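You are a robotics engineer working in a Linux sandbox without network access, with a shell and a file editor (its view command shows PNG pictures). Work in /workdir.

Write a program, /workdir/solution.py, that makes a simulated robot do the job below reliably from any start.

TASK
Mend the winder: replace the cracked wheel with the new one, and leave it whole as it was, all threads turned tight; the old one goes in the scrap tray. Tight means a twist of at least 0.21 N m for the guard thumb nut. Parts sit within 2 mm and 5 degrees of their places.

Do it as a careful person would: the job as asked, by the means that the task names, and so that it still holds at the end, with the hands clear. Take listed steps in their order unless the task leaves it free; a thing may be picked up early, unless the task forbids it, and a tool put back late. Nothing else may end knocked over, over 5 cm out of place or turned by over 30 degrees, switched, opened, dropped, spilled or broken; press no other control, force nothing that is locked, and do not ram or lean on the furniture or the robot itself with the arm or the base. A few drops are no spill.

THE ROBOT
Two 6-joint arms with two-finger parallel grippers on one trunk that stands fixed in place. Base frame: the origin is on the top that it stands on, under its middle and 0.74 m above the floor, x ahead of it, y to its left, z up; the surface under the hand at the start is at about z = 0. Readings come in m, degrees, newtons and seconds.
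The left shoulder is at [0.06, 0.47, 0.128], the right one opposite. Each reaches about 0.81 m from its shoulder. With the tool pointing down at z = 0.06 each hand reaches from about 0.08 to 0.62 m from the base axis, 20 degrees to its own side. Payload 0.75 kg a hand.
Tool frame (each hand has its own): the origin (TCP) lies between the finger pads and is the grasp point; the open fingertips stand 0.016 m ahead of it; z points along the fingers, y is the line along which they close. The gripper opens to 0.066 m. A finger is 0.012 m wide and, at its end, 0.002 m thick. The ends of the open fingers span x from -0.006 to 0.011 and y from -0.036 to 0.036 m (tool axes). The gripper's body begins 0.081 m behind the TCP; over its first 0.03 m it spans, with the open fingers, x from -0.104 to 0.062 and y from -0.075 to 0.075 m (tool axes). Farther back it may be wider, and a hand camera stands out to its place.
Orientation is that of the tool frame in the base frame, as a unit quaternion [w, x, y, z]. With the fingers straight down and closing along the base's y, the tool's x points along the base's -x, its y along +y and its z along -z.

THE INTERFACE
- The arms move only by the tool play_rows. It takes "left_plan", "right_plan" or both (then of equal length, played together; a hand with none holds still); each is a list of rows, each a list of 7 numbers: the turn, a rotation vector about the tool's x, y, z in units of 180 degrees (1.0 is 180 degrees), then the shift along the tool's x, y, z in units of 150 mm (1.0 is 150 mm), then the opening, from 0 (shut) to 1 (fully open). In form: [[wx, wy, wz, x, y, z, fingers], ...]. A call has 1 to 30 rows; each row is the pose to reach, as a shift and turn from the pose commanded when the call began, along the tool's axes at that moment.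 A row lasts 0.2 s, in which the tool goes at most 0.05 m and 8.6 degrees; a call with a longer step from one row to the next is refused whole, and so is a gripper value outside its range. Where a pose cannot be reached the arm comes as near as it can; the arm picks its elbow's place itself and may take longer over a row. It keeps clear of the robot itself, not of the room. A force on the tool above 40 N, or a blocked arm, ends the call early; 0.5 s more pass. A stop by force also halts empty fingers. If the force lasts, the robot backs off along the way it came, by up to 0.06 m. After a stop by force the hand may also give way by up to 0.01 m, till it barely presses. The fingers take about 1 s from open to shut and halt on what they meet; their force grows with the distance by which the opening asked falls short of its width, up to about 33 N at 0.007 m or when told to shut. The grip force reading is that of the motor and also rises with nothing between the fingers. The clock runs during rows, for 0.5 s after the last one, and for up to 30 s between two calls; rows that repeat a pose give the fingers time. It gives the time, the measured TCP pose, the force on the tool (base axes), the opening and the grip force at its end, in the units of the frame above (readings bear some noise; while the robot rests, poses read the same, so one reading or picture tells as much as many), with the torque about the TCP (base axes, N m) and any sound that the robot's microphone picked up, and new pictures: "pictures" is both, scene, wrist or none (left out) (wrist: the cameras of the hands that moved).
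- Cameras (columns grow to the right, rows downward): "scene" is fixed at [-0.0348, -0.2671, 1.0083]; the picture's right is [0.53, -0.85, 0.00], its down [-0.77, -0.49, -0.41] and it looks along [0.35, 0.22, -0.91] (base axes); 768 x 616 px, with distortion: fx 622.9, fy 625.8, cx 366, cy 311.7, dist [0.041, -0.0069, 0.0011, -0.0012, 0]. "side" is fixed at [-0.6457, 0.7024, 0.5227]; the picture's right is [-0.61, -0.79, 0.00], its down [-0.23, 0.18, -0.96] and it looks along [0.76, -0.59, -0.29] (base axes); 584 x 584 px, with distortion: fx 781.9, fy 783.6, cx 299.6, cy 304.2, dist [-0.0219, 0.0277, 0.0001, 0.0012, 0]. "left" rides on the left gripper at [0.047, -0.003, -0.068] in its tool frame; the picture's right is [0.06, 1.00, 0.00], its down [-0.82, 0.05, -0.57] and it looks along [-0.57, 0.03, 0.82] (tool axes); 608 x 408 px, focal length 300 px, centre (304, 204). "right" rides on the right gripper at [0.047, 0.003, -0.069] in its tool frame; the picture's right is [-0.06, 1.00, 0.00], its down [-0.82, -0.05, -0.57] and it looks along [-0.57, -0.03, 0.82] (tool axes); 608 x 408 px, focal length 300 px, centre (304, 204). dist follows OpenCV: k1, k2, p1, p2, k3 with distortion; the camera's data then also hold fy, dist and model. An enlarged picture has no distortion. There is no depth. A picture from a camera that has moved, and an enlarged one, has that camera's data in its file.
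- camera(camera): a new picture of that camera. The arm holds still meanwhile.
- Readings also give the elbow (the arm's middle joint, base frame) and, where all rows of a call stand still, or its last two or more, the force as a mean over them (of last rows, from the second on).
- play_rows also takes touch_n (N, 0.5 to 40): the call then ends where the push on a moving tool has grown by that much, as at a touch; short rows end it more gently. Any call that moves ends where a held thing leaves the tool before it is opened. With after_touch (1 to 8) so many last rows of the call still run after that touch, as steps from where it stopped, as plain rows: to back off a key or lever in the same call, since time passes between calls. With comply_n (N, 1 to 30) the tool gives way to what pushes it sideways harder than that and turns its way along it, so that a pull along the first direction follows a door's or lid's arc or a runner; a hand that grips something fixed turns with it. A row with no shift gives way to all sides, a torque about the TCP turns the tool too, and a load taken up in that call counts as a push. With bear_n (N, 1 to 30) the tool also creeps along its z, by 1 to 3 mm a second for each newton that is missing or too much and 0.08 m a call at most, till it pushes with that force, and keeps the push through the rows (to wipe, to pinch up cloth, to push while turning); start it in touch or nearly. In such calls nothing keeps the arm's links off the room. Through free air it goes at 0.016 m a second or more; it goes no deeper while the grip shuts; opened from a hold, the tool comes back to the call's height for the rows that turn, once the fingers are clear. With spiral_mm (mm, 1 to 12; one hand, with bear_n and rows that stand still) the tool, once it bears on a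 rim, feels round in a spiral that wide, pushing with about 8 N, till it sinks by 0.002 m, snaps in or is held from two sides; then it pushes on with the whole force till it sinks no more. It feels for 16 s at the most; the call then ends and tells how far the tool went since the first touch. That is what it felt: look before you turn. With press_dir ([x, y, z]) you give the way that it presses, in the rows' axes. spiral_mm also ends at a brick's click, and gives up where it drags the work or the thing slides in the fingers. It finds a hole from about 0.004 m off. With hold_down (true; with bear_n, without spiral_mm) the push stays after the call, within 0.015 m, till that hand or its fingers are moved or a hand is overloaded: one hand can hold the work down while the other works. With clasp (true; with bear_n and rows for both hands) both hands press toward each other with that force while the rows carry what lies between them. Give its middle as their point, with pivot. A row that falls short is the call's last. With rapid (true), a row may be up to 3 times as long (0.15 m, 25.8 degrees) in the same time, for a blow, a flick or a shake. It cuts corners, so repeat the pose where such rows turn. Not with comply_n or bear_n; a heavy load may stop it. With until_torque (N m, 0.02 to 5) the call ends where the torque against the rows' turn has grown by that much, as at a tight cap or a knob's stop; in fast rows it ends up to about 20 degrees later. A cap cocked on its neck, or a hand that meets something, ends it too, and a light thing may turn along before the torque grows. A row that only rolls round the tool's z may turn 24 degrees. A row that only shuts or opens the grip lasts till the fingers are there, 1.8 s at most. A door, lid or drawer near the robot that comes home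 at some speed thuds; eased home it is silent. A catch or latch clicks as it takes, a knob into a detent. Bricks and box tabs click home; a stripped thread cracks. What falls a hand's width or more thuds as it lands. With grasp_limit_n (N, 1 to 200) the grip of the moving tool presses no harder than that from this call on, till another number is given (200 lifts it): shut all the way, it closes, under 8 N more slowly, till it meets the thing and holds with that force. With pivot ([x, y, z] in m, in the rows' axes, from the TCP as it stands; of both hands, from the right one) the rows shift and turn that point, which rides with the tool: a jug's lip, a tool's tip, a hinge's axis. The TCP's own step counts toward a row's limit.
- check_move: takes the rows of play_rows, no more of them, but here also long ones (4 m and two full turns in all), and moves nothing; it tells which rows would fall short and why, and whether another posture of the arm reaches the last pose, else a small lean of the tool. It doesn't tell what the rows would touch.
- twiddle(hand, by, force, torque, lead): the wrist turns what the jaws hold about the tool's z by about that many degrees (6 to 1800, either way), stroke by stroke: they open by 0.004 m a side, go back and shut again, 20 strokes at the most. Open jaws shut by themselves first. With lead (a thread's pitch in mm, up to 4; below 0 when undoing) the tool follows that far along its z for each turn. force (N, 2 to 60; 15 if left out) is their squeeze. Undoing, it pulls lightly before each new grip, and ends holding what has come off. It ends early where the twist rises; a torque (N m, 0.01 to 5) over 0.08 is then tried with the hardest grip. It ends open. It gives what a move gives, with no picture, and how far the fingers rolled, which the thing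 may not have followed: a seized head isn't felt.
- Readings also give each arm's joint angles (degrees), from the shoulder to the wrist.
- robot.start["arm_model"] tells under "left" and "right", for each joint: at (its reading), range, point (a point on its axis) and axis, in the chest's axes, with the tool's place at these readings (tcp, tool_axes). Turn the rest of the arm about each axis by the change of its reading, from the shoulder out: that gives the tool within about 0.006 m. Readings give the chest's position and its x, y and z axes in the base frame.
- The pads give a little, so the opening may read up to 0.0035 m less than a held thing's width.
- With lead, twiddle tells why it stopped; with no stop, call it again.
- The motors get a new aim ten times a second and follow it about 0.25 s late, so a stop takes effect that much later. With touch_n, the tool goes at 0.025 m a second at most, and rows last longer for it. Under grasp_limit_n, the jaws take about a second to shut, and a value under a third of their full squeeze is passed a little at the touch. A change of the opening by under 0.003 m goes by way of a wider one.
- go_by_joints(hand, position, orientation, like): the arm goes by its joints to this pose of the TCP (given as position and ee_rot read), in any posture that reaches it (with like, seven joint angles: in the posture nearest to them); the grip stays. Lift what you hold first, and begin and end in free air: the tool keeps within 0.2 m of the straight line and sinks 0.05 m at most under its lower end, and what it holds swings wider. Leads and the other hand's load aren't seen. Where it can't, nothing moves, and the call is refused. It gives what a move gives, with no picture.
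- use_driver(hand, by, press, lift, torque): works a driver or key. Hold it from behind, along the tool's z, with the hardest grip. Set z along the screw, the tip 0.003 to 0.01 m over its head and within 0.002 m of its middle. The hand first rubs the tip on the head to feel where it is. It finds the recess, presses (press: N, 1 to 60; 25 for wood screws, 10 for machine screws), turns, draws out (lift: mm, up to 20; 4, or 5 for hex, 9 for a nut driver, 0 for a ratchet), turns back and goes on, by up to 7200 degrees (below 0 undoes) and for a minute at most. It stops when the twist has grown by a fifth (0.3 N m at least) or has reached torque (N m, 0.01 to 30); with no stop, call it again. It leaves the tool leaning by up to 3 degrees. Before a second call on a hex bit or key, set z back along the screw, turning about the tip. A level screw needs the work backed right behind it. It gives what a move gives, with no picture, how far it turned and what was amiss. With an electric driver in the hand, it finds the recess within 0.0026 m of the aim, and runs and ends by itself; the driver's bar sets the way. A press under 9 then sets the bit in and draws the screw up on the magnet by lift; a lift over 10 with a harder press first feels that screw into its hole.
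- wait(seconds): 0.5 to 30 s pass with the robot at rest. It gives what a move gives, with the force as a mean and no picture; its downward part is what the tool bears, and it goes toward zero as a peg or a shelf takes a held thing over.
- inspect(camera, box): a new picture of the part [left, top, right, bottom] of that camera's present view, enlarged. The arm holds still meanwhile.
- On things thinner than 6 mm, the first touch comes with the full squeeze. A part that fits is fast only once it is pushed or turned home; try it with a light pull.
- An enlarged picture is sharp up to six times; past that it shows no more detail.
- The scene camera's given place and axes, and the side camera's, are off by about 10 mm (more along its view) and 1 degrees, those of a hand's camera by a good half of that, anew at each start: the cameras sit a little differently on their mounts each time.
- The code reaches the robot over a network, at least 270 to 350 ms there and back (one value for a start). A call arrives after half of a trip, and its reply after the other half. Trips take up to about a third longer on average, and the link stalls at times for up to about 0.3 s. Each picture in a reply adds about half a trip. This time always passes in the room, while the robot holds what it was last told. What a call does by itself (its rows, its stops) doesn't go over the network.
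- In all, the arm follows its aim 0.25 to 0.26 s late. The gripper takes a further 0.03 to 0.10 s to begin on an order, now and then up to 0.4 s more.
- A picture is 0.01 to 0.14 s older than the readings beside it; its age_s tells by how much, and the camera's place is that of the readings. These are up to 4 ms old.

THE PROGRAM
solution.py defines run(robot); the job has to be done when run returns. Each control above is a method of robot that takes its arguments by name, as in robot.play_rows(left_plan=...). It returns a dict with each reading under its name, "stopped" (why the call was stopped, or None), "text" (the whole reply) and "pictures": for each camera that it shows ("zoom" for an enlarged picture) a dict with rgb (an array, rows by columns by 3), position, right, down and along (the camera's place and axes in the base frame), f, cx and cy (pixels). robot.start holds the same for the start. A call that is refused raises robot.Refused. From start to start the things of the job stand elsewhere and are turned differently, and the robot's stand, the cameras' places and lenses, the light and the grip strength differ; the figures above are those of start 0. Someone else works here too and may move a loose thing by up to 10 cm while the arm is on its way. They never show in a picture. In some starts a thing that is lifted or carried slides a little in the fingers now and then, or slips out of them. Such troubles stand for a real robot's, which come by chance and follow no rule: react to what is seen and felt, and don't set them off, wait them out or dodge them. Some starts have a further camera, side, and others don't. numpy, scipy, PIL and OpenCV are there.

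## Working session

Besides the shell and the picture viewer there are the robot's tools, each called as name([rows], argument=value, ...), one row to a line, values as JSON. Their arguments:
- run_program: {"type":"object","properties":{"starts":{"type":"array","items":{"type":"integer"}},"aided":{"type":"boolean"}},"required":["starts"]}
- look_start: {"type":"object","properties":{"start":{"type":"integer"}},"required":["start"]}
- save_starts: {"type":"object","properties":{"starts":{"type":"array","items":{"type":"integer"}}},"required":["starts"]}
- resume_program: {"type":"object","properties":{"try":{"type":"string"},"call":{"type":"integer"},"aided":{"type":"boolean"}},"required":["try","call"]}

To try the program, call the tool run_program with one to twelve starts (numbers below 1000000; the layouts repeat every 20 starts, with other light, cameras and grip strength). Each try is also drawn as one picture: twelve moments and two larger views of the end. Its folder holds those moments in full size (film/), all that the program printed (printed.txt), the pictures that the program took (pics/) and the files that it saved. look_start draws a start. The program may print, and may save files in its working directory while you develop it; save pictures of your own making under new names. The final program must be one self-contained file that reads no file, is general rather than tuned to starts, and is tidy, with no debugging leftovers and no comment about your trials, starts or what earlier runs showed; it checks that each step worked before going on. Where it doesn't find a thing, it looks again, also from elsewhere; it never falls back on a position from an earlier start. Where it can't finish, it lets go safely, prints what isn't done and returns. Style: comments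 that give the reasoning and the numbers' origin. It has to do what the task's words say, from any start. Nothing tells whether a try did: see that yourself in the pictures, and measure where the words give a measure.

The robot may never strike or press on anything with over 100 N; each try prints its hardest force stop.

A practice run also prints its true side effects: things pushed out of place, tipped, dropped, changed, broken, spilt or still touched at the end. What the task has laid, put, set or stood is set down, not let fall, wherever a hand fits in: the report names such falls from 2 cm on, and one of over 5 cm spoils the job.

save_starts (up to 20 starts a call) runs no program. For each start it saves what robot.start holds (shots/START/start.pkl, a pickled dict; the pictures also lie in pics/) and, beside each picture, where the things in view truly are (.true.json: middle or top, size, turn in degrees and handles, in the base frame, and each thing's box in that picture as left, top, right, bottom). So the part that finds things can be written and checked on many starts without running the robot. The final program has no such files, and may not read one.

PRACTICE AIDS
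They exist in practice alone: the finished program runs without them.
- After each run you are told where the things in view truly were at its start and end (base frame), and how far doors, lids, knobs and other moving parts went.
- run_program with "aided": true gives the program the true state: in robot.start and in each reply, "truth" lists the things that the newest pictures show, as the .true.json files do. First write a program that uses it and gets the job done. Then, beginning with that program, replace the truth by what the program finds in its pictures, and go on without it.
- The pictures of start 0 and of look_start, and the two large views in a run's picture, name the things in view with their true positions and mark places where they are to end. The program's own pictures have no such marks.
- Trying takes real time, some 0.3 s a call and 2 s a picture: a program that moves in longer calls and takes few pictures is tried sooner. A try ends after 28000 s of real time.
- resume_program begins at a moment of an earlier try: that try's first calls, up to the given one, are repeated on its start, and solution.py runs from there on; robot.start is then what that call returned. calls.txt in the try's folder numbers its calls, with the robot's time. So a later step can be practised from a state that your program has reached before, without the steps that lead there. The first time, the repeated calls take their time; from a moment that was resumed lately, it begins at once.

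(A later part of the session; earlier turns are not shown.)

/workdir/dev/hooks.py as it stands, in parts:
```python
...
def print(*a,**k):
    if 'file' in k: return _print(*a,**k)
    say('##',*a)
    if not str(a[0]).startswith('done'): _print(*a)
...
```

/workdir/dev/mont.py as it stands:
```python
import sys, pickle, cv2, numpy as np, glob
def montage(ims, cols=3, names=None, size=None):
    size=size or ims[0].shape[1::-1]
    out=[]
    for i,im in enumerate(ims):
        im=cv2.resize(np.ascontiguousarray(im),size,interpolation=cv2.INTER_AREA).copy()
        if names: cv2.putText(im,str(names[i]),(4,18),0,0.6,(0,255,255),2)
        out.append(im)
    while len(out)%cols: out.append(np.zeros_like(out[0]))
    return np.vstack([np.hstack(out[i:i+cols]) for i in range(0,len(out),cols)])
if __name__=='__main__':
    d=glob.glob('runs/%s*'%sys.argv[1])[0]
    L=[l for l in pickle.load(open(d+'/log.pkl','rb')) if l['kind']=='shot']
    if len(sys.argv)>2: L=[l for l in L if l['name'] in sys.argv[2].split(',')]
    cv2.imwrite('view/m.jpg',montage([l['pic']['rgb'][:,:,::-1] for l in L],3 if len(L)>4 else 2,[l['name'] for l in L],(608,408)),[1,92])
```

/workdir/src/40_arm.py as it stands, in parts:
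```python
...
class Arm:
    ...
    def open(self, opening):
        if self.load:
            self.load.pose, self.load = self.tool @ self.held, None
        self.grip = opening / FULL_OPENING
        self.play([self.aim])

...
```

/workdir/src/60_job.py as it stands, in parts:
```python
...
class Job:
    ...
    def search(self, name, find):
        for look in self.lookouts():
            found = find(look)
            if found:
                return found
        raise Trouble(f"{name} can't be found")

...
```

```bash
cd /workdir && sed -n 261,502p src/60_job.py; cat dev/hooks.py; cat dev/drop2.py; cat dev/g.sh; cat dev/ed.py
```

```text
        """See how the part sits in the fingers, where it may have slid. Tells whether it was made out."""
        arm, part = self.arm, self.arm.load
        view = arm.look(arm.tool.out(arm.held.p), 1.7 * part.radius)
        # Between flat pads it can hardly shift along their closing line, nor tilt except about that line.
        view.pose = arm.mount
        for doubt in (1, 2.5):
            shift = np.array([0.002, 0.001, 0.002]) * doubt
            held, share = view.fit(part.outline, arm.held, shift, (1, 2 * doubt, 0.1), snap=True)
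            if share > 0.55:
                arm.held = held
                return True
        return False

    def put_down(self, part, p):
        """Set the held part down with its foot at p. Tells whether it met the ground there and was let go."""
        arm = self.arm
        goal = self.tool_for(part, p + UP * part.height, arm.held, worst=1)
        self.travel(goal.shifted(UP * 0.035))
        arm.lower(goal.shifted(UP * 0.012))
        landed = abs(arm.sink(goal.p[2], 4)) < 0.007
        if landed:
            arm.open(part.opening)
        self.rise(goal.p[2] + HOVER)
        return landed

    def put_down_nearby(self, part, arms):
        for spot in islice(self.bench.free_spots(part, arms), 12):
            with suppress(OutOfReach):
                if self.put_down(part, spot):
                    return
        raise Trouble(f"the {part.name} can't be set down")

    def set_aside(self, part, arms=None):
        self.measure_load()
        self.put_down_nearby(part, arms or [self.arm])
        return self.see(part, 0.15) and not self.bench.on_spindle(part)

    def lay_flat(self, shape):
        """Set a tumbled part down as nearly flat as the hand can lean: let go, it tips onto its face."""
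        arm = self.arm
        axis = arm.held.R[:, 2]
        lean = np.clip(np.arctan(axis[0] / axis[2]), -np.radians(LEAN), np.radians(LEAN))
        arm.held = Pose(arm.held.p, turn([0, lean, 0]) @ FINGERS_DOWN)
        axis = axis @ arm.held.R  # as it will stand then, on its edge or on the fingertips
        shape.height = max(shape.radius * across(axis) + shape.part.height / 2 * abs(axis[2]), 0.012)
        self.put_down_nearby(shape, [arm])

    def scrap(self, part):
        """Set the held part down in the tray, which may have been moved since it was last seen."""
        arm, bench = self.arm, self.bench
        expected = bench.tray.p
        # The camera sees past the held part only on its own side of the fingers.
        tool = self.tool_for(part, expected + UP * 0.02, arm.held)
        self.travel(Pose(at_height(expected + 0.025 * tool.R[:, 0], 0.125), tool.R))
        tray = bench.find_tray(self.view_past_parts()) or bench.find_tray(bench.camera.look())
        if not tray:
            self.set_aside(part)
            bench.tray = self.search("the tray", lambda look: bench.find_tray(look()))
            return False
        bench.tray = tray
        self.measure_load()
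        if across(tray.p - expected) > 0.02 or not self.put_down(part, tray.p + UP * TRAY_FLOOR):
            return False
        return self.see(part, 0.03) and bench.in_tray(part)

    def slip_on(self, part, top):
        """Put the held part over the spindle and down, till its top face is at that height."""
        arm, place, travel = self.arm, self.over_spindle(top), SPINDLE_TIP + part.bore - top
        self.measure_load()
        self.travel(self.tool_for(part, place, arm.held).shifted(UP * (travel + part.height - part.bore + 0.018)))
        for aim in AIMS:
            for above in (0.012, 0.005):
                self.sight()
                self.measure_load()
                seated = self.tool_for(part, place, arm.held)
                entry = seated.shifted(UP * (travel + above))
                arm.centre(entry, 0.003)
                arm.lower(entry)
            arm.centre(entry.shifted(entry.R @ aim), 0.0006)
            left, before = arm.sink(seated.p[2], 6), np.inf
            while 0.003 < left < before - 0.005:  # it rests on the tip, or it binds
                arm.wiggle()
                left, before = arm.sink(seated.p[2], 10), left
            if left <= 0.003:
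                arm.open(part.opening)
                part.pose = Pose(place)
                return
            self.rise(entry.p[2] + 0.01)
        raise Trouble(f"the {part.name} doesn't go on the spindle")

    def fit_on(self, part):
        self.slip_on(part, part.seated_top)
        self.rise(part.seated_top + HOVER - 0.02)
        return self.see(part, 0.002)

    def bring(self, part, target, put):
        """Carry the part to target(), where put(part) lays it and tells whether it is right."""
        for _ in range(12):
            try:
                if not (self.arm and self.arm.load):
                    self.pick(part, target())
                arm = self.arm
                if arm.load is not part:
                    self.lay_flat(arm.load)
                elif self.arm_for(target(), arm.tool.p) is not arm and not arm.reaches(self.working_point(target())):
                    self.set_aside(part, self.arms)  # for the other arm to take
                elif put(part):
                    return
            except Mishap as mishap:
                print(f"{mishap}; trying again")
                if not self.arm.load:
                    self.arm.open(FULL_OPENING)
                self.rise(max(self.arm.tool.p[2] + 0.02, 0.08))
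        raise Trouble(f"the {part.name} doesn't get to its place")

    # -- the nut

    def thread_left(self):
        return self.nut.pose.p[2] - self.nut.seated_top

    def grip_nut(self, roll):
        """Let go of the nut, roll the wrist to that angle, see where the nut is and take a new grip."""
        arm, nut = self.arm, self.nut
        arm.open(nut.opening - 0.003)
        arm.twist(roll - arm.roll(arm.read))
        nut.pose = self.bench.confirm(arm.look, nut, nut.pose) or nut.pose
        arm.settle(Pose(nut.pose.p + UP * nut.bite, upright(arm.tool.R)))
        if not arm.shut_on(nut):
            raise Mishap("the fingers missed the nut")

    def turn_nut(self, degrees, **options):
        """One stroke, in which the hand follows the thread. Tells whether the nut ran freely."""
        arm, nut = self.arm, self.nut
        before = arm.roll(arm.read)
        rise = np.clip(PITCH * degrees / 360, -max(self.thread_left(), 0), max(THREAD_TRAVEL - self.thread_left(), 0))
        free = arm.twist(degrees, rise, **options)
        nut.pose = nut.pose.shifted(UP * rise * (arm.roll(arm.read) - before) / degrees)
        return free

    def unscrew(self):
        """Turn the nut till a light pull lifts it."""
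        arm = self.arm
        self.grip_nut(arm.roll(arm.read))
        first, last = arm.roll_range()
        for _ in range(30):
            self.grip_nut(first)
            near_end = self.thread_left() > THREAD_TRAVEL - 0.002
            self.turn_nut(last - first)
            if near_end:
                before = arm.tool.p[2]
                arm.shift(UP * 0.022, step=0.004, touch_n=12)
                if arm.tool.p[2] > before + 0.004:
                    return True
        raise Trouble("the nut doesn't come off")

    def screw_on(self, nut):
        arm = self.arm
        self.slip_on(nut, nut.seated_top + THREAD_TRAVEL)
        last, first = arm.roll_range()
        for _ in range(30):
            self.grip_nut(first)
            if self.thread_left() > THREAD_TRAVEL - 0.0005:
                arm.shift(-UP * 0.002)  # a light push lets the thread catch
            if self.turn_nut(last - first, until_torque=0.14) and arm.moment < 0.14:
                continue
            if self.thread_left() > 0.003:  # it binds before it is home: never force a thread
                self.turn_nut(first - arm.roll(arm.read))
            elif self.tighten(first, last):
                self.rise(nut.seated_top + HOVER)
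                return True
        raise Trouble("the nut doesn't get tight")

    def tighten(self, first, last):
        """Turn the seated nut on in small steps. Tells whether it then bears the twist asked for, with a margin."""
        arm, nut = self.arm, self.nut
        # The wrist's own friction is read with open fingers, in the same way of turning.
        arm.open(nut.opening - 0.003)
        arm.twist(min(first, last + 230) - arm.roll(arm.read))
        friction = []
        for _ in range(3):
            arm.twist(-5, rest=3)
            friction.append(arm.moment)
        self.grip_nut(arm.roll(arm.read))
        twists = [0.0]
        while arm.roll(arm.aim) > last + 5 and np.mean(twists[-2:]) < TIGHTEN_TO and twists[-1] < TIGHTEN_TO + 0.06:
            arm.twist(-5, rest=3)
            twists.append(arm.moment - np.mean(friction))
        arm.open(nut.opening)
        borne = np.mean(sorted(twists)[-2:])
        print(f"the nut bears {borne:.2f} N m")
        return borne > 1.25 * TIGHT

    # -- all of it

    def check(self):
        """With the hands away, see that the cracked wheel is still in the tray."""
        bench, old = self.bench, self.old
        bench.tray = self.search("the tray", lambda look: bench.find_tray(look()))
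        old.pose = bench.confirm(bench.camera.look, old, old.pose)
        if not (old.pose or self.locate({old: [], Tumbled(old): []}) is old) or not bench.in_tray(old):
            self.bring(old, self.tray, self.scrap)

    def spindle(self):
        return self.bench.winder.p

    def tray(self):
        return self.bench.tray.p

    def steps(self):
        return [("see what stands where", self.survey),
                ("unscrew the thumb nut", lambda: self.bring(self.nut, self.spindle, self.set_aside)),
                ("take off the guard", lambda: self.bring(self.guard, self.spindle, self.set_aside)),
                ("put the cracked wheel in the tray", lambda: self.bring(self.old, self.tray, self.scrap)),
                ("fit the new wheel", lambda: self.bring(self.new, self.spindle, self.fit_on)),
                ("fit the guard", lambda: self.bring(self.guard, self.spindle, self.fit_on)),
                ("screw the nut on tight", lambda: self.bring(self.nut, self.spindle, self.screw_on)),
                ("look it all over", self.check)]

    def withdraw(self):
        """Set down what is still held, let go and take the hand away."""
        arm = self.arm
        if arm:
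            if arm.load:
                self.put_down_nearby(arm.load, [arm])
            arm.open(min(max(arm.opening, 0.03) + 0.012, FULL_OPENING))
            self.rise(0.14)
            self.park()


def run(robot):
    job = Job(robot)
    steps = job.steps()
    try:
        while steps:
            steps[0][1]()
            print("done:", steps.pop(0)[0])
    except (Trouble, robot.Refused) as trouble:
        print(f"stopped, as {trouble}. Not done:", "; ".join(name for name, _ in steps))
    try:
        job.withdraw()
    except (Trouble, robot.Refused) as trouble:
        print(f"the hand can't withdraw, as {trouble}")


# ======================= development hooks =======================
import pickle, time, glob, traceback, sys
np.set_printoptions(precision=4, suppress=True, linewidth=220)
LOG=[]; TRACE=open('trace.txt','w'); FITS=[]
def mm(v): return np.round(np.asarray(v)*1000,1)
def say(*a): print(*a,file=TRACE,flush=True)
_print=print
def print(*a,**k):
    if 'file' in k: return _print(*a,**k)
    say('##',*a)
    if not str(a[0]).startswith('done'): _print(*a)
def pack(r):
    r=dict(r); r['pictures']={k:{**{a:b for a,b in p.items() if a!='rgb'},'png':cv2.imencode('.png',p['rgb'])[1]} for k,p in (r.get('pictures') or {}).items()}
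    return r
def unpack(r):
    r=dict(r); r['pictures']={k:{**p,'rgb':cv2.imdecode(p['png'],1)} for k,p in r['pictures'].items()}
    return r
def where():
    names=[f.name for f in traceback.extract_stack() if f.name not in ('<module>','<lambda>','run','_run','call','where','wrapped','play','<listcomp>','fit') and f.filename==__file__]
    return '>'.join(names[-3:])
class Spy:
    def __init__(s,robot):
        s._r=robot; s.start=robot.start; s.Refused=robot.Refused; s.n=0; s.truth={}; s.queue=[]
        if REPLAY:
            old=pickle.load(open(glob.glob('/workdir/runs/%s*/log.pkl'%REPLAY[0])[0],'rb'))
            s.start=unpack(old[0]['r']); s.queue=old[1:REPLAY[1]+1]
        LOG.append(dict(n=0,call='start',r=pack(s.start))); s.keep(s.start)
    def keep(s,r):
        for t in r.get('truth') or []:
            if 'centre' in t: s.truth[t['name']]={**t,'n':s.n}
    def __getattr__(s,name):
        def call(**kw):
            if s.queue:
                l=s.queue.pop(0); assert l['call']==name,('replay differs',l['n'],l['call'],name); r=unpack(l['r'])
            else: r=getattr(s._r,name)(**kw)
            s.n+=1; s.keep(r); LOG.append(dict(n=s.n,call=name,kw=kw,r=pack(r),where=where()))
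            if name=='play_rows':
                a=[a for a in JOB.arms if a.side+'_plan' in kw][0]; sd=a.side; W=JOB.bench.winder
                p=np.array(r[sd+'_position'])+a.shift_error-(W.p if W else 0)
                more=[l for l in r['text'].split('\n') if l and not l.startswith(('left_','right_','left joints','right joints','chest','time','stopped'))]
                say('%4d %s %5.0f %s'%(s.n,sd[0],r['time'],where()),len(kw[sd+'_plan']),'p',*mm(p),'lag',*mm(a.aim.p-a.read.p).round().astype(int),'F',*r[sd+'_force'],'M',r[sd+'_moment'][2],'o',round(r[sd+'_opening']*1000,1),(r['stopped'] or '')[:150],*more)
                for m in more:
                    if 'leant' in m or 'reach' in m: _print(s.n,m[:120])
            if name=='check_move' and 'short' in r['text']: say('%4d    check %s'%(s.n,where()),re.sub(r'(\d+, )+',lambda m:m[0].split()[0]+'..',r['text'])[:140])
            return r
        return call
TRUE={'thumb nut':'guard thumb nut','guard':'wheel guard','cracked wheel':'cracked wheel','new wheel':'new wheel'}
def truth_of(part):
    t=SPY.truth.get(TRUE[part.name]); 
    if not t or t['n']<SPY.n-1 or SPY.spindle is None: return None
    return np.array(t['centre'])+UP*part.height/2-SPY.spindle, t.get('tilt')
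_fit=View.fit
def fit(self,outline,guess,sd,td,snap=False):
    pose,share=_fit(self,outline,guess,sd,td,snap)
    part=[p for p in JOB.bench.parts if p.outline==outline]; kind=part[0].name if part else outline.__name__; more=''
    if part and JOB.bench.winder:
        inhand=where().endswith('measure_load'); P=JOB.arm.tool@pose if inhand else pose; t=truth_of(part[0])
        more='at %s tilt %.1f'%(mm(P.p-JOB.bench.winder.p),angle_between(P.R[:,2],UP))+(' ERR %s truetilt %s'%(mm(P.p-JOB.bench.winder.p-t[0]),t[1]) if t else '')+(' held %s'%mm(pose.p) if inhand else '')
    say('%4d    fit %s %s share %.2f moved %s %s'%(SPY.n,where(),kind,share,mm(pose.p-guess.p),np.round(np.degrees(rotvec_of(pose.R@guess.R.T)),1)),more)
    FITS.append(dict(n=SPY.n,kind=kind,where=where(),cam=(self.pose.p,self.pose.R),guess=(guess.p,guess.R),got=(pose.p,pose.R),share=share,sd=sd,td=td,snap=snap,mask=cv2.imencode('.png',self.masked)[1],truth=part and truth_of(part[0]),W=JOB.bench.winder and (JOB.bench.winder.p,JOB.bench.winder.R),tool=JOB.arm and (JOB.arm.tool.p,JOB.arm.tool.R),opening=JOB.arm and JOB.arm.opening))
    return pose,share
View.fit=fit
_mo=Tumbled.make_out
def make_out(self,look,guess):
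    V=[]; S=[]
    def lk(*a): V.append(look(*a)); return V[-1]
    pose=_mo(self,lk,guess); t=SPY.truth.get(TRUE[self.name]); v=V[0]; P=pose or guess
    true=t and np.array(t['centre'])-SPY.spindle+JOB.bench.winder.p
    say('%4d    fit %s tumbled %s'%(SPY.n,where(),self.name),'%.2f'%v.agreement(self.outline,pose)[0] if pose else 'none','at',mm(P.p-JOB.bench.winder.p).round(),'t%.0f y%.0f'%(angle_between(P.R[:,2],UP),bearing(P.R[:,2])%180),*(('ERR',mm(P.p-true).round(),'true',t['tilt'],(t['yaw']+90)%180) if t else ()))
    FITS.append(dict(n=SPY.n,kind='tumbled '+self.name,where=where(),cam=(v.pose.p,v.pose.R),guess=(guess.p,guess.R),got=(P.p,P.R),share=float(bool(pose)),mask=cv2.imencode('.png',v.masked)[1],truth=t and (true,t['tilt'],t['yaw']),W=(JOB.bench.winder.p,JOB.bench.winder.R)))
    return pose
Tumbled.make_out=make_out
_cand=View.candidates
def candidates(self,*a,**k):
    c=_cand(self,*a,**k); say('%4d    scan %s'%(SPY.n,where()),[round(float(s),2) for _,s in c][:6]); return c
View.candidates=candidates
_init=Job.__init__
def init(self,robot):
    global JOB; JOB=self; _init(self,robot)
Job.__init__=init
_run=run
def run(robot):
    global SPY
    SPY=Spy(robot); g=SPY.truth.get('wheel guard'); SPY.spindle=at_height(g['centre'],0) if g else None; t=time.time()
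    try: _run(SPY)
    except Exception: _print(traceback.format_exc()[-900:]); say(traceback.format_exc())
    finally:
        pickle.dump(LOG,open('log.pkl','wb')); pickle.dump(FITS,open('fits.pkl','wb')); _print('real s',round(time.time()-t))

# practice only: drop the nut on purpose again and again, to try the recovery
RNG=np.random.default_rng(int(time.time()*1e6)%2**31); ROUNDS=5
def tell(tag,part):
    JOB.bench.camera.look(); t=SPY.truth.get(TRUE[part.name]); c=mm(np.array(t['centre'])-SPY.spindle).round().astype(int)
    say('##',tag,c,t['tilt']); return '%s %s t%d%s'%(tag,c,t['tilt'],'' if t['n']>=SPY.n else ' stale')
def drops(self):
    part=self.nut; self.survey(); self.pick(part,self.spindle())
    for k in range(ROUNDS):
        arm=self.arm; a=RNG.uniform(0,360); r=RNG.choice([RNG.uniform(0,0.02),RNG.uniform(0.02,0.05)]); n0=SPY.n
        p=self.over_spindle(RNG.uniform(0.125,0.14))+spin(a)@[r,0,0]
        if not arm.reaches(self.working_point(self.spindle())): p[1]+=0.08*np.sign(arm.shoulder[1])
        self.travel(Pose(p,self.tool_for(part,self.over_spindle(0.11),arm.held).R)); arm.load=None
        arm.grip=(2*part.radius+0.004)/FULL_OPENING; arm.shift(spin(a)@[0.006,0,0],step=0.004); arm.open(FULL_OPENING); SPY.wait(seconds=2)
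        line=tell('fell',part)
        if SPY.truth[TRUE[part.name]]['centre'][2]<-0.05: _print(line); return
        try: self.bring(part,self.spindle,lambda part: True)
        except Trouble as e: _print(line,'FAILED',e,n0); raise
        self.measure_load(); t=SPY.truth.get(TRUE[part.name]); _print(line,'ok t%d'%t['tilt'],n0,SPY.n-n0,'calls','LAID'*LAID[0]); LAID[0]=0
    self.bring(part,self.spindle,self.screw_on)
LAID=[0]
def lay_flat(self,shape,_l=Job.lay_flat):
    LAID[0]+=1; _l(self,shape); tell('laid',shape)
Job.lay_flat=lay_flat
Job.steps=lambda self:[('drops',lambda: drops(self))]
#!/bin/bash
# g.sh RUN from to : very compact trace (good fits, tumbled fits, stops, notes)
/workdir/dev/t.sh $1 $2 $3 . 400 | awk '/^##/ || /STOP|out of reach|shut_on/ || (/ fit / && /tumbled/ && !/ none /) || (/ fit / && /share 0\.[6-9]|share 0.5[5-9]|share 1/ && !/measure_load/) || (ALL && / fit /)' ALL=$4 | sed -E 's/moved \[[^]]*\] \[[^]]*\]//; s/winder_outline/W/; s/(find_part|see|[a-z_]*)>confirm>make_out/\1/; s/truetilt/tt/; s/share //; s/ +/ /g; s/(cracked|new) wheel/\1/; s/thumb nut/nut/; s/the commanded pose.*//; s/\.[0-9]( |\])/\1/g; s/stops so far.*//; s/the force on the tool //; s/\(the readings.*//; s/changed by as much.*/touch/; s/left hand out of reach.*can: //; s/tilt [0-9]+ //' | cut -c1-${5:-150}
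def sub(p,a,b,n=1):
    p='/workdir/'+p; s=open(p).read(); assert a in s,(p,a); assert n==0 or s.count(a)==n,(s.count(a),a); open(p,'w').write(s.replace(a,b))
def between(p,a,b,new):
    p='/workdir/'+p; s=open(p).read(); i=s.index(a); j=s.index(b,i) if b else len(s); open(p,'w').write(s[:i]+new+s[j:])
```

```bash
cd /workdir && ls runs | tail -15; for d in runs/025*; do echo "== $d"; grep -E "^fell|FAILED|stopped" $d/printed.txt | cut -c1-130; done; cat dev/t.sh; cat dev/pics.py; cat dev/showfit.py; cat dev/lib.py
```

```text
024_start110
024_start111
024_start113
025_start120
025_start121
025_start122
025_start123
025_start124
025_start125
025_start126
025_start127
025_start128
025_start129
025_start130
025_start131
== runs/025_start120
fell [  91 -115    8] t180 ok t178 91 87 calls 
fell [24 47 54] t0 FAILED the thumb nut can't be set down 178
stopped, as the thumb nut can't be set down. Not done: drops
== runs/025_start121
fell [19 63 54] t180 ok t178 100 46 calls 
fell [ 31 -67  54] t0 ok t2 146 37 calls 
fell [-60  25  15] t90 ok t1 183 159 calls LAID
fell [-41  18  54] t0 ok t2 342 40 calls 
fell [-28  55  54] t180 ok t179 382 37 calls 
stopped, as the nut doesn't get tight. Not done: drops
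== runs/025_start122
fell [91 99  8] t180 ok t179 84 38 calls 
fell [ 9 21 80] t180 ok t90 122 39 calls 
stopped, as the thumb nut slipped out of the fingers. Not done: drops
== runs/025_start123
fell [153 -72   8] t0 ok t1 90 36 calls 
fell [ 68 -36   8] t0 ok t2 126 37 calls 
fell [158 -17  15] t38 ok t2 163 108 calls LAID
fell [ 10 -17  80] t0 ok t2 271 40 calls 
fell [ -6 -40  61] t90 FAILED the thumb nut can't be set down 311
stopped, as the thumb nut can't be set down. Not done: drops
== runs/025_start124
fell [ 215 -288   15] t90 FAILED the thumb nut can't be grasped 104
stopped, as the thumb nut can't be grasped. Not done: drops
== runs/025_start125
fell [-37  29  54] t0 ok t1 91 38 calls 
fell [66 88  8] t180 ok t178 129 43 calls 
fell [90 -9  8] t0 ok t3 172 38 calls 
fell [ 6 41 61] t90 FAILED the thumb nut can't be grasped 210
stopped, as the thumb nut can't be grasped. Not done: drops
== runs/025_start126
fell [16 13 80] t0 ok t1 98 40 calls 
fell [-151  -11    8] t180 FAILED the thumb nut can't be grasped 138
stopped, as the thumb nut can't be grasped. Not done: drops
== runs/025_start127
fell [ 123 -181   15] t90 ok t176 95 98 calls LAID
fell [62 22 15] t90 ok t179 193 132 calls LAID
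fell [-137  -22    8] t0 FAILED the thumb nut can't be grasped 325
stopped, as the thumb nut can't be grasped. Not done: drops
== runs/025_start128
fell [-34  73  54] t180 ok t178 91 36 calls 
fell [ -7 -21  80] t180 ok t178 127 39 calls 
fell [190 638  15] t90 FAILED the thumb nut can't be grasped 166
stopped, as the thumb nut can't be grasped. Not done: drops
== runs/025_start129
fell [-38   2  61] t90 ok t0 92 93 calls LAID
stopped, as the thumb nut slipped out of the fingers. Not done: drops
== runs/025_start130
fell [-41  37  54] t0 ok t2 95 38 calls 
fell [   5 -159   15] t90 ok t179 133 129 calls LAID
fell [-84  47   8] t180 ok t178 262 35 calls 
fell [18  0 87] t90 FAILED the thumb nut can't be grasped 297
stopped, as the thumb nut can't be grasped. Not done: drops
== runs/025_start131
fell [  21 -140    8] t180 ok t179 93 37 calls 
fell [64 52 15] t90 FAILED the thumb nut can't be grasped 130
stopped, as the thumb nut can't be grasped. Not done: drops
#!/bin/bash
# t.sh RUN from to [pattern]
awk -v a=$2 -v b=$3 '($1+0>=a && $1+0<=b && $1!="##") || ($1=="##" && last>=a && last<=b) {print} $1!="##"{last=$1+0}' /workdir/runs/$1*/trace.txt | grep -E "${4:-.}" | sed -E 's/ +/ /g; s/\[ /[/g; s/stopped in row/STOP/; s/\((left|right) hand\): //' | cut -c1-${5:-210}
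from lib import *
import sys
ims=[];names=[]
for arg in sys.argv[1:]:
    run,ns=arg.split(':'); L={l['n']:l for l in load(run)}
    for n in map(int,ns.split(',')):
        ims.append(list(L[n]['r']['pictures'].values())[0]['rgb'][:,:,::-1]); names.append('%s %d'%(run[-7:],n))
sz=(608,408) if len(ims)<=6 else (456,306)
cv2.imwrite('view/m.jpg',montage(ims,2 if len(ims) in(2,4) else 3 if len(ims)<=9 else 4,names,sz),[1,90])
from lib import *
import sys
ims=[];names=[]
for arg in sys.argv[1:]:
    run,ns=arg.split(':'); ns=[int(x) for x in ns.split(',')]; F={f['n']:f for f in fits(run)}
    L=None
    for n in ns:
        if n in F: f=F[n]; ims.append(draw(view_of(f),outline_of(f),Pose(*f['got']))); names.append('%s %d %.2f'%(run[-7:],n,f['share']))
        else:
            L=L or {l['n']:l for l in load(run)}; ims.append(list(L[n]['r']['pictures'].values())[0]['rgb'][:,:,::-1]); names.append('%s %d'%(run[-7:],n))
sz=(608,408) if len(ims)<=6 else (456,306)
cv2.imwrite('view/m.jpg',montage(ims,2 if len(ims) in(2,4) else 3 if len(ims)<=9 else 4,names,sz),[1,90])
import glob, pickle, cv2, numpy as np
for _f in sorted(glob.glob('/workdir/src/*.py')): exec(compile(open(_f).read(),_f,'exec'))
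np.set_printoptions(precision=4, suppress=True, linewidth=220)
from mont import montage
def mm(v): return np.round(np.asarray(v)*1000,1)
def load(run):
    L=pickle.load(open(glob.glob('/workdir/runs/%s*/log.pkl'%run)[0],'rb'))
    for l in L:
        for p in (l.get('r',{}).get('pictures') or {}).values():
            if 'png' in p: p['rgb']=cv2.imdecode(p.pop('png'),1)
    return L
def draw(view,outline,pose,im=None,reach=3):
    if im is None:
        im=view.rgb[:,:,::-1].astype(np.uint8).copy()
        cv2.drawContours(im,cv2.findContours(view.masked,cv2.RETR_LIST,cv2.CHAIN_APPROX_SIMPLE)[0],-1,(255,128,0),1)
    for p,t,n,a,b in outline(pose.into(view.pose.p)):
        if not len(p): continue
        e,nn,seen,found=view.edges(pose.out(p),t@pose.R.T,n@pose.R.T,a,b,reach)
        uv=view.project(pose.out(p))
        for u,ee,s,f in zip(uv,e,seen,found):
            if s: cv2.circle(im,(int(round(u[0])),int(round(u[1]))),1,(0,255,0) if f and np.linalg.norm(u-ee)<1.2 else (255,0,255),-1)
    return im
def fits(run):
    d=glob.glob('/workdir/runs/%s*'%run)[0]
    L={l['n']:l for l in pickle.load(open(d+'/log.pkl','rb'))}
    for f in pickle.load(open(d+'/fits.pkl','rb')):
        f['pic']=list(L[f['n']]['r']['pictures'].values())[0]; f['run']=d.split('/')[-1]
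        yield f
def view_of(f):
    v=View({**f['pic'],'rgb':cv2.imdecode(f['pic']['png'],1)}); v.pose=Pose(*f['cam']); v.masked=cv2.imdecode(f['mask'],0); return v
def parts(): return {p.name:p for p in (Nut(),Guard(),Wheel('cracked wheel',old_tyre),Wheel('new wheel',new_tyre))}
def outline_of(f): return Tumbled(parts()[f['kind'][8:]]).outline if f['kind'].startswith('tumbled') else parts()[f['kind']].outline if f['kind'] in parts() else fingers_outline(f['opening']) if f['kind']=='<lambda>' else globals()[f['kind']]
```

```bash
cd /workdir && dev/g.sh 025_start121 183 342 | head -50; echo; dev/t.sh 025_start121 183 342 "STOP" 260
```

```text
## fell [-60 25 15] 90
 201 fit find_part tumbled nut 0.50 at [-59. 24. 15.] t100 y162 ERR [1. -1. 0.] true 90 156.0
 207 fit see tumbled nut 0.53 at [-57. 23. 15.] t110 y153 ERR [3. -2. 0.] true 90 156.0
 218 r 326 grasp>lower>nudge 2 p -57 22 60 lag 1 -3 -29 F -1 -4 2 M 0.01 o 45 STOP 2 passed its limit at 40 N 
 225 fit see tumbled nut 0.51 at [-60. 24. 15.] t90 y153 ERR [-0. -1. 0.] true 90 156.0
 232 r 344 grasp>lower>nudge 2 p -58 23 60 lag -30 -20 -36 F 0 -1 0 M 0.01 o 52 STOP 2 passed its limit at 40 N 
 237 fit see tumbled nut 0.41 at [-55. 22. 15.] t110 y153 ERR [5. -3. 0.] true 90 156.0
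 238 r 352 bring>pick>open 1 p -59 19 60 lag -12 -2 -23 F -1 -3 0 M 0.04 o 59 STOP 1 passed its limit at 45 N 
 243 fit see tumbled nut 0.52 at [-59. 23. 15.] t100 y153 ERR [1. -2. 0.] true 90 156.0
 255 fit see tumbled nut 0.53 at [-60. 24. 15.] t90 y153 ERR [-0. -1. 0.] true 90 156.0
 268 r 389 grasp>lower>nudge 2 p -67 28 30 lag 55 -38 -39 F -1 -3 -0 M 0 o 45 STOP 2 the arm was blocked (hand on something outside); 
 276 r 399 grasp>lower>nudge 2 p -69 28 26 lag 60 -36 -27 F -1 -3 -1 M 0.01 o 45 STOP 2 the arm was blocked (hand on something outside); 
 290 r 418 grasp>lower>nudge 3 p -70 31 24 lag 121 -79 -33 F -2 -3 0 M -0.01 o 46 STOP 3 the arm was blocked (hand on something outside); 
 292 fit see tumbled nut 0.61 at [-59. 24. 15.] t50 y144 ERR [1. -1. 0.] true 90 156.0
 297 r 428 settle>centre>nudge 2 p -70 26 24 lag 57 -21 -2 F -1 -3 -0 M -0.03 o 45 STOP 2 the arm was blocked (hand on something outside); 
 299 r 431 grasp>shut_on>open 1 p -68 27 24 lag 11 -4 0 F -5 -3 1 M 0.04 o 25 
 309 r 448 put_down>sink>shift 7 p -110 -31 30 lag -1 -4 -4 F 1 9 2 M -0.03 o 24 STOP 4 touch
 310 r 450 put_down>sink>shift 6 p -110 -31 30 lag -1 -5 0 F 0 3 3 M 0 o 24 STOP 4 touch
## laid [-115 -14 8] 0
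 318 fit find_part nut 0.96 at [-114 -16 13] ERR [0 -2 -1] tt 0
 324 fit see nut 1.00 at [-114 -15 13] ERR [0 -1 -2] tt 0
 335 fit see nut 1.00 at [-113 -15 13] ERR [1 -1 -1] tt 0
 339 fit see nut 0.99 at [-113 -14 14] ERR [1 -0 -1] tt 0
 340 r 495 grasp>shut_on>open 1 p -113 -15 18 lag -1 -4 -7 F -0 0 6 M 0 o 29 
```

```bash
cd /workdir && for d in runs/021* runs/022* runs/025_start121; do awk '/screw_on>slip_on>sink|slip_on>sink>shift/{l=$0} /slip_on>open/{last=l} END{print FILENAME, last}' $d/trace.txt | sed -E 's/ +/ /g' | cut -c6-110; done | head -40; grep -n "measure_load" runs/025_start121/trace.txt | tail -2 | cut -c1-260
```

```text
021_start10/trace.txt 366 l 488 slip_on>sink>shift 9 p -2.1 0.6 97.9 lag -2 -1 6 F -0.7 1.3 -2.7 M -0.05 
021_start13/trace.txt 370 l 502 slip_on>sink>shift 8 p -0.5 0.1 97.5 lag 4 4 -4 F -1.5 5.3 -2.4 M 0.0 o 2
021_start15/trace.txt 375 l 500 slip_on>sink>shift 9 p -0.5 -0.2 99.2 lag -1 4 -2 F 0.5 2.1 -3.0 M 0.0 o 
021_start16/trace.txt 
021_start17/trace.txt 363 r 505 slip_on>sink>shift 7 p 0.7 0.2 98.0 lag -2 0 0 F -0.9 -4.3 -2.6 M 0.05 o 
021_start18/trace.txt 
021_start2/trace.txt 354 l 484 slip_on>sink>shift 9 p -1.2 0.5 98.8 lag -2 1 6 F 0.5 0.3 -1.9 M -0.04 o 2
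021_start3/trace.txt 429 l 585 slip_on>sink>shift 7 p -0.9 0.3 97.0 lag -3 -1 0 F 0.5 0.3 -0.5 M -0.01 o 
021_start6/trace.txt 447 l 590 slip_on>sink>shift 8 p -0.2 2.0 97.1 lag -4 -2 1 F -0.5 1.2 -2.1 M 0.07 o 
021_start7/trace.txt 318 l 418 slip_on>sink>shift 8 p -0.6 0.8 96.5 lag 1 0 1 F -0.9 3.8 -2.3 M 0.0 o 28.
021_start8/trace.txt 432 l 598 slip_on>sink>shift 9 p -0.1 0.0 99.2 lag -1 1 -5 F -1.8 -0.1 -1.8 M 0.01 o
021_start9/trace.txt 373 l 509 slip_on>sink>shift 7 p -0.6 0.1 100.1 lag -4 -1 0 F -0.4 0.8 -4.2 M 0.01 o
022_start0/trace.txt 357 l 495 slip_on>sink>shift 9 p 0.4 0.2 97.1 lag -2 3 -5 F 0.2 0.0 0.1 M -0.02 o 29
022_start11/trace.txt 347 r 474 slip_on>sink>shift 7 p -0.5 -0.2 98.5 lag 0 0 0 F -2.4 -7.3 -1.8 M 0.01 o
022_start12/trace.txt 398 l 576 slip_on>sink>shift 5 p 1.4 -0.1 98.2 lag -2 0 1 F -0.7 0.6 1.2 M -0.05 o 
022_start16/trace.txt 381 l 563 slip_on>sink>shift 5 p 2.3 -2.2 99.9 lag -1 1 -8 F 0.1 3.7 -5.1 M 0.0 o 2
022_start18/trace.txt 
022_start19/trace.txt 481 r 725 slip_on>sink>shift 9 p -0.2 0.1 100.6 lag -2 -2 6 F 1.1 3.5 2.4 M -0.01 o
022_start5/trace.txt 387 l 532 slip_on>sink>shift 5 p -1.2 0.2 101.6 lag -1 -2 0 F -3.3 8.8 -1.7 M 0.01 o
022_start8/trace.txt 327 l 468 slip_on>sink>shift 6 p 0.0 0.1 99.0 lag -2 -1 0 F -0.5 0.2 -2.2 M 0.0 o 27
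025_start121/trace.txt 443 r 633 slip_on>sink>shift 7 p 1.1 -0.2 93.2 lag 0 -2 0 F -0.5 -0.5 2.4 M 0.0 o 
394: 425    fit screw_on>slip_on>measure_load thumb nut share 0.96 moved [ 0.  -0.  -0.1] [ 0.4  0.4 -0. ] at [  3.    0.7 116.7] tilt 1.0 ERR [0.  0.7 0.2] truetilt 178 held [-1.   0.1  5.9]
397: 429    fit screw_on>slip_on>measure_load thumb nut share 0.96 moved [ 0.1  0.  -0.1] [0.2 0.3 0. ] at [  0.6  -1.2 118.2] tilt 0.4 ERR [ 0.6 -0.2  0.7] truetilt 179 held [-0.9  0.1  5.8]
```

```bash
cd /workdir && python3 - <<'E'
import glob,re,numpy as np
H=[];Z=[];W=[]
for d in sorted(glob.glob('runs/021*')+glob.glob('runs/022*')):
    zs=[]
    for l in open(d+'/trace.txt'):
        m=re.search(r'nudge \d+ p .* lag (-?\d+) (-?\d+) (-?\d+)',l)
        if m: H.append(np.hypot(int(m[1]),int(m[2]))); Z.append(int(m[3])); W.append((d[5:],l[:60]))
        if 'nudge' in l and 'stopped' in l: print(d,l[:170])
        m=re.search(r'fit .*at \[\s*(\S+)\s+(\S+)\s+(\S+)\s*\] tilt \S+ ERR \[\s*(\S+)\s+(\S+)\s+(\S+?)\s*\]',l)
        if m and 'grip_nut' in l: zs.append((float(m[3]),float(m[6])))
    if len(zs)>12:
        z=np.array(zs); k=z[:,0].argmax(); print(d[5:],'err z %.1f..%.1f'%(z[:,1].min(),z[:,1].max()),end='; ')
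H=np.array(H);Z=np.array(Z);print();print(len(H),np.percentile(H,[50,90,99,99.9,100]),np.percentile(Z,[0,0.1,1,50,99,100]))
for i in np.argsort(-H)[:8]: print(H[i],W[i])
E
dev/g.sh 022_start18 0 2000 | tail -12; cat runs/022_start18/printed.txt | tail -5;  cat runs/021_start18/printed.txt | tail -5
```

```text
021_start10 err z -0.9..0.4; 021_start13 err z -0.9..0.3; 021_start15 err z -0.9..0.6; 021_start17 err z -1.1..0.8; 021_start2 err z -0.9..0.5; 021_start3 err z -1.1..0.3; 021_start6 err z -1.2..0.5; 021_start7 err z -0.8..0.4; 021_start8 err z -0.8..0.5; 021_start9 err z -0.6..0.6; 022_start0 err z -1.0..0.3; 022_start11 err z -1.0..0.2; 022_start12 err z -0.8..0.5; 022_start16 err z -0.9..5.5; 022_start19 err z -1.2..0.8; 022_start5 err z -1.0..0.6; 022_start8 err z -0.6..0.8; 
2623 [ 2.82842712  5.38516481  7.5419272  10.19717415 10.81665383] [-12. -12.  -9.  -3.  12.  22.]
10.816653826391969 ('021_start13', ' 300 l   420 grasp>centre>nudge 1 p -50.0 198.3 27.2 lag -9 ')
10.770329614269007 ('021_start13', ' 298 l   418 grasp>lower>nudge 2 p -49.9 196.2 29.3 lag -10 ')
10.770329614269007 ('021_start13', ' 297 l   416 grasp>lower>nudge 2 p -49.2 197.7 34.9 lag -10 ')
9.848857801796104 ('021_start13', ' 296 l   415 grasp>lower>nudge 2 p -48.9 198.1 41.7 lag -9 4')
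8.94427190999916 ('021_start13', ' 294 l   413 grasp>lower>nudge 1 p -48.8 197.5 47.0 lag -8 4')
8.94427190999916 ('021_start13', ' 292 l   411 grasp>lower>nudge 2 p -49.9 197.0 55.2 lag -8 4')
8.602325267042627 ('021_start13', ' 293 l   412 grasp>lower>nudge 2 p -48.6 198.1 49.1 lag -7 5')
8.48528137423857 ('021_start15', ' 303 l   418 grasp>lower>nudge 1 p 68.1 172.3 30.5 lag -6 6 ')
 71 fit unscrew>grip_nut>confirm nut 0.99 at [-0 1. 92] ERR [-0 1. -0] tt 0
 72 l 112 grip_nut>shut_on>open 1 p -0 0 96 lag -1 -1 2 F -0 3 0 M 0.02 o 28 
 76 fit unscrew>grip_nut>confirm nut 0.99 at [-0 1. 93] ERR [-0 1. 0] tt 0
 81 l 128 grip_nut>shut_on>open 1 p -0 1 100 lag 0 -1 8 F -0 -2 -0 M 0.01 o 28 
 83 l 133 pick>unscrew>shift 6 p 0 1 101 lag -1 -1 8 F -0 -0 6 M 0.02 o 28 STOP 4 touch
 86 fit unscrew>grip_nut>confirm nut 1.00 at [-0 1. 94] ERR [-0 1. -0] tt 0
 87 l 140 grip_nut>shut_on>open 1 p -0 1 98 lag -1 0 4 F 0 -3 -0 M -0.01 o 28 
 94 l 151 put_down>travel>go 30 p -12 12 138 lag 0 -1 10 F -0 4 -1 M 0 o 0 STOP 10 the held thing left the tool; 
## the nut slipped out of the fingers; trying again
 141 fit search>find_part>confirm nut 0.73 at [224 569 12] ERR [153 314 -10] tt 90
 197 fit search>find_part>confirm nut 0.67 at [222 557. 18] ERR [151 302. -4. ] tt 90
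## stopped, as the nut can't be found. Not done: unscrew the thumb nut; take off the guard; put the cracked in the tray; fit the new wheel; fit the gu
the thumb nut slipped out of the fingers; trying again
stopped, as the thumb nut can't be found. Not done: unscrew the thumb nut; take off the guard; put the cracked wheel in the tray; fit the new wheel; fit the guard; screw the nut on tight; look it all over
real s 376
there is no way for the left arm; trying again
there is no way for the left arm; trying again
stopped, as the cracked wheel doesn't get to its place. Not done: put the cracked wheel in the tray; fit the new wheel; fit the guard; screw the nut on tight; look it all over
the hand can't withdraw, as there is no way for the left arm
real s 433
```

```bash
cd /workdir && dev/g.sh 025_start123 311 600 | head -20; echo; dev/g.sh 025_start125 210 600 | head -14; echo;  dev/g.sh 025_start131 130 600 | head -14; echo; dev/g.sh 025_start130 297 360 | head -14
```

```text
## fell [-6 -40 61] 90
 323 fit find_part nut 0.57 at [-2 -46 62. ] ERR [3 -6 -6] tt 90
 329 fit pick>see>sight W 0.87 
 350 fit find_part tumbled nut 0.44 at [-6. -44. 62.] t90 y90 ERR [0. -4. 1.] true 90 90.0
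 356 fit pick>see>sight W 0.86 
 357 fit see tumbled nut 0.50 at [-7. -40. 62.] t90 y90 ERR [-1. 0. 1.] true 90 90.0
 368 fit grasp>see>sight W 0.88 
 369 fit see tumbled nut 0.44 at [-6. -40. 62.] t90 y90 ERR [0. 0. 1.] true 90 90.0
 373 fit grasp>see>sight W 0.88 
 374 fit see tumbled nut 0.49 at [-9. -39. 62.] t40 y72 ERR [-3. 1. 1.] true 90 90.0
 376 l 553 grasp>shut_on>open 1 p -8 -38 67 lag -3 1 -2 F -0 3 1 M -0.02 o 28 
 386 l 569 put_down>sink>shift 8 p -104 -0 26 lag -2 3 -3 F 1 -0 0 M -0.12 o 28 STOP 3 touch
 387 l 570 put_down>sink>shift 7 p -104 -0 26 lag -2 2 0 F 0 -0 1 M -0 o 28 STOP 3 touch
 397 l 582 put_down>sink>shift 7 p -102 29 25 lag -2 1 -3 F -0 -0 2 M -0.08 o 28 STOP 3 touch
 398 l 583 put_down>sink>shift 7 p -102 29 25 lag -3 2 0 F -0 -0 3 M -0.09 o 28 STOP 3 touch
 408 l 595 put_down>sink>shift 7 p -101 60 25 lag -3 2 -2 F 1 -0 1 M -0.03 o 28 STOP 3 touch
 409 l 597 put_down>sink>shift 7 p -101 59 25 lag -3 2 0 F 0 -0 2 M -0 o 28 STOP 3 touch
 419 l 609 put_down>sink>shift 8 p -102 -28 25 lag -4 2 -4 F 0 -1 0 M -0 o 28 STOP 4 touch
 420 l 610 put_down>sink>shift 7 p -102 -28 25 lag -3 2 0 F 0 -0 0 M -0.13 o 28 STOP 3 touch
 430 l 622 put_down>sink>shift 8 p -134 30 25 lag -3 1 -4 F 0 -1 -0 M -0.11 o 28 STOP 3 touch

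## fell [6 41 61] 90
 246 fit find_part tumbled nut 0.33 at [-11. 5. 87.] t40 y108 ERR [-17. -36. 26.] true 90 108.0
 251 fit pick>see>sight W 0.91 
 252 fit see tumbled nut 0.44 at [-15. 3. 87.] t20 y81 ERR [-21. -38. 26.] true 90 108.0
 263 fit grasp>see>sight W 0.88 
 264 fit see tumbled nut 0.38 at [-12. 8. 87.] t30 y45 ERR [-18. -33. 26.] true 90 108.0
 269 fit grasp>see>sight W 0.89 
 270 fit see tumbled nut 0.42 at [-9. 9. 87.] t40 y54 ERR [-15. -32. 26.] true 90 108.0
 273 l 427 grasp>shut_on>open 1 p 2 6 96 lag 2 0 -2 F 8 -9 -0 M 0.02 o 5 
 280 fit pick>see>sight W 0.81 
 281 fit see tumbled nut 0.41 at [-11. 5. 87.] t30 y36 ERR [-17. -36. 26.] true 90 108.0
 292 fit grasp>see>sight W 0.91 
 293 fit see tumbled nut 0.32 at [-8. 10. 87.] t30 y18 ERR [-14. -31. 26.] true 90 108.0
 298 fit grasp>see>sight W 0.88 

## fell [64 52 15] 90
 155 fit find_part tumbled nut 0.58 at [209. 519. 15.] t30 y99 ERR [145. 467. 0.] true 90 72.0
 162 fit take_over>get_bearings>calibrate <lambda> 0.96 
 163 fit pick>take_over>get_bearings W 0.74 
 169 fit see tumbled nut 0.52 at [212. 522. 15.] t160 y126 ERR [148. 470. 0.] true 90 72.0
 179 fit see tumbled nut 0.16 at [213. 521. 15.] t160 y108 ERR [149. 469. 0.] true 90 72.0
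 186 l 274 grasp>lower>nudge 2 p 217 520 29 lag -13 2 -26 F -1 0 5 M -0.04 o 45 STOP 2 passed its limit at 40 N 
 188 fit see tumbled nut -0.09 at [206. 517. 15.] t150 y108 ERR [142. 465. 0.] true 90 72.0
 195 fit see tumbled nut 0.13 at [212. 520. 15.] t160 y99 ERR [148. 468. 0.] true 90 72.0
 206 fit see tumbled nut 0.02 at [214. 521. 15.] t150 y90 ERR [150. 469. 0.] true 90 72.0
 220 fit find_part tumbled nut 0.40 at [230. 533. 15.] t50 y72 ERR [166. 481. 0.] true 90 72.0
 221 l 320 bring>pick>open 1 p 219 520 29 lag -34 -6 -50 F 1 0 1 M -0.03 o 65 row 1 (row 1: the arm can't take that pose from this posture; short by 0
## the left arm fell short; trying again
 255 fit find_part tumbled nut 0.47 at [-18. 323. 32.] t150 y108 ERR [-82. 271. 17.] true 90 72.0

## fell [18 0 87] 90
 318 fit find_part tumbled nut 0.54 at [19. -2. 87.] t90 y153 ERR [1. -2. 0.] true 90 147.0
 324 fit pick>see>sight W 0.88 
 325 fit see tumbled nut 0.51 at [20. 2. 87.] t150 y144 ERR [2. 2. 0.] true 90 147.0
 336 fit grasp>see>sight W 0.82 
 337 fit see tumbled nut 0.52 at [18. 1. 87.] t140 y144 ERR [-0. 1. 0.] true 90 147.0
 343 fit grasp>see>sight W 0.80 
 344 fit see tumbled nut 0.58 at [20. -1. 87.] t140 y162 ERR [2. -1. 0.] true 90 147.0
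 347 l 546 grasp>shut_on>open 1 p 21 -2 93 lag 4 -1 6 F -2 3 0 M 0.02 o 28 
 352 l 551 put_down>travel>go 18 p 17 1 125 lag 1 -2 10 F 1 -3 1 M 0.02 o 0 STOP 1 the held thing left the tool; 
## the nut slipped out of the fingers; trying again
```

```bash
cd /workdir && python3 dev/showfit.py 025_start123:350,357,369,374 025_start130:318,325,344 025_start131:155,169 025_start125:246,252 025_start121:292 && echo ok
```

```text
ok
```

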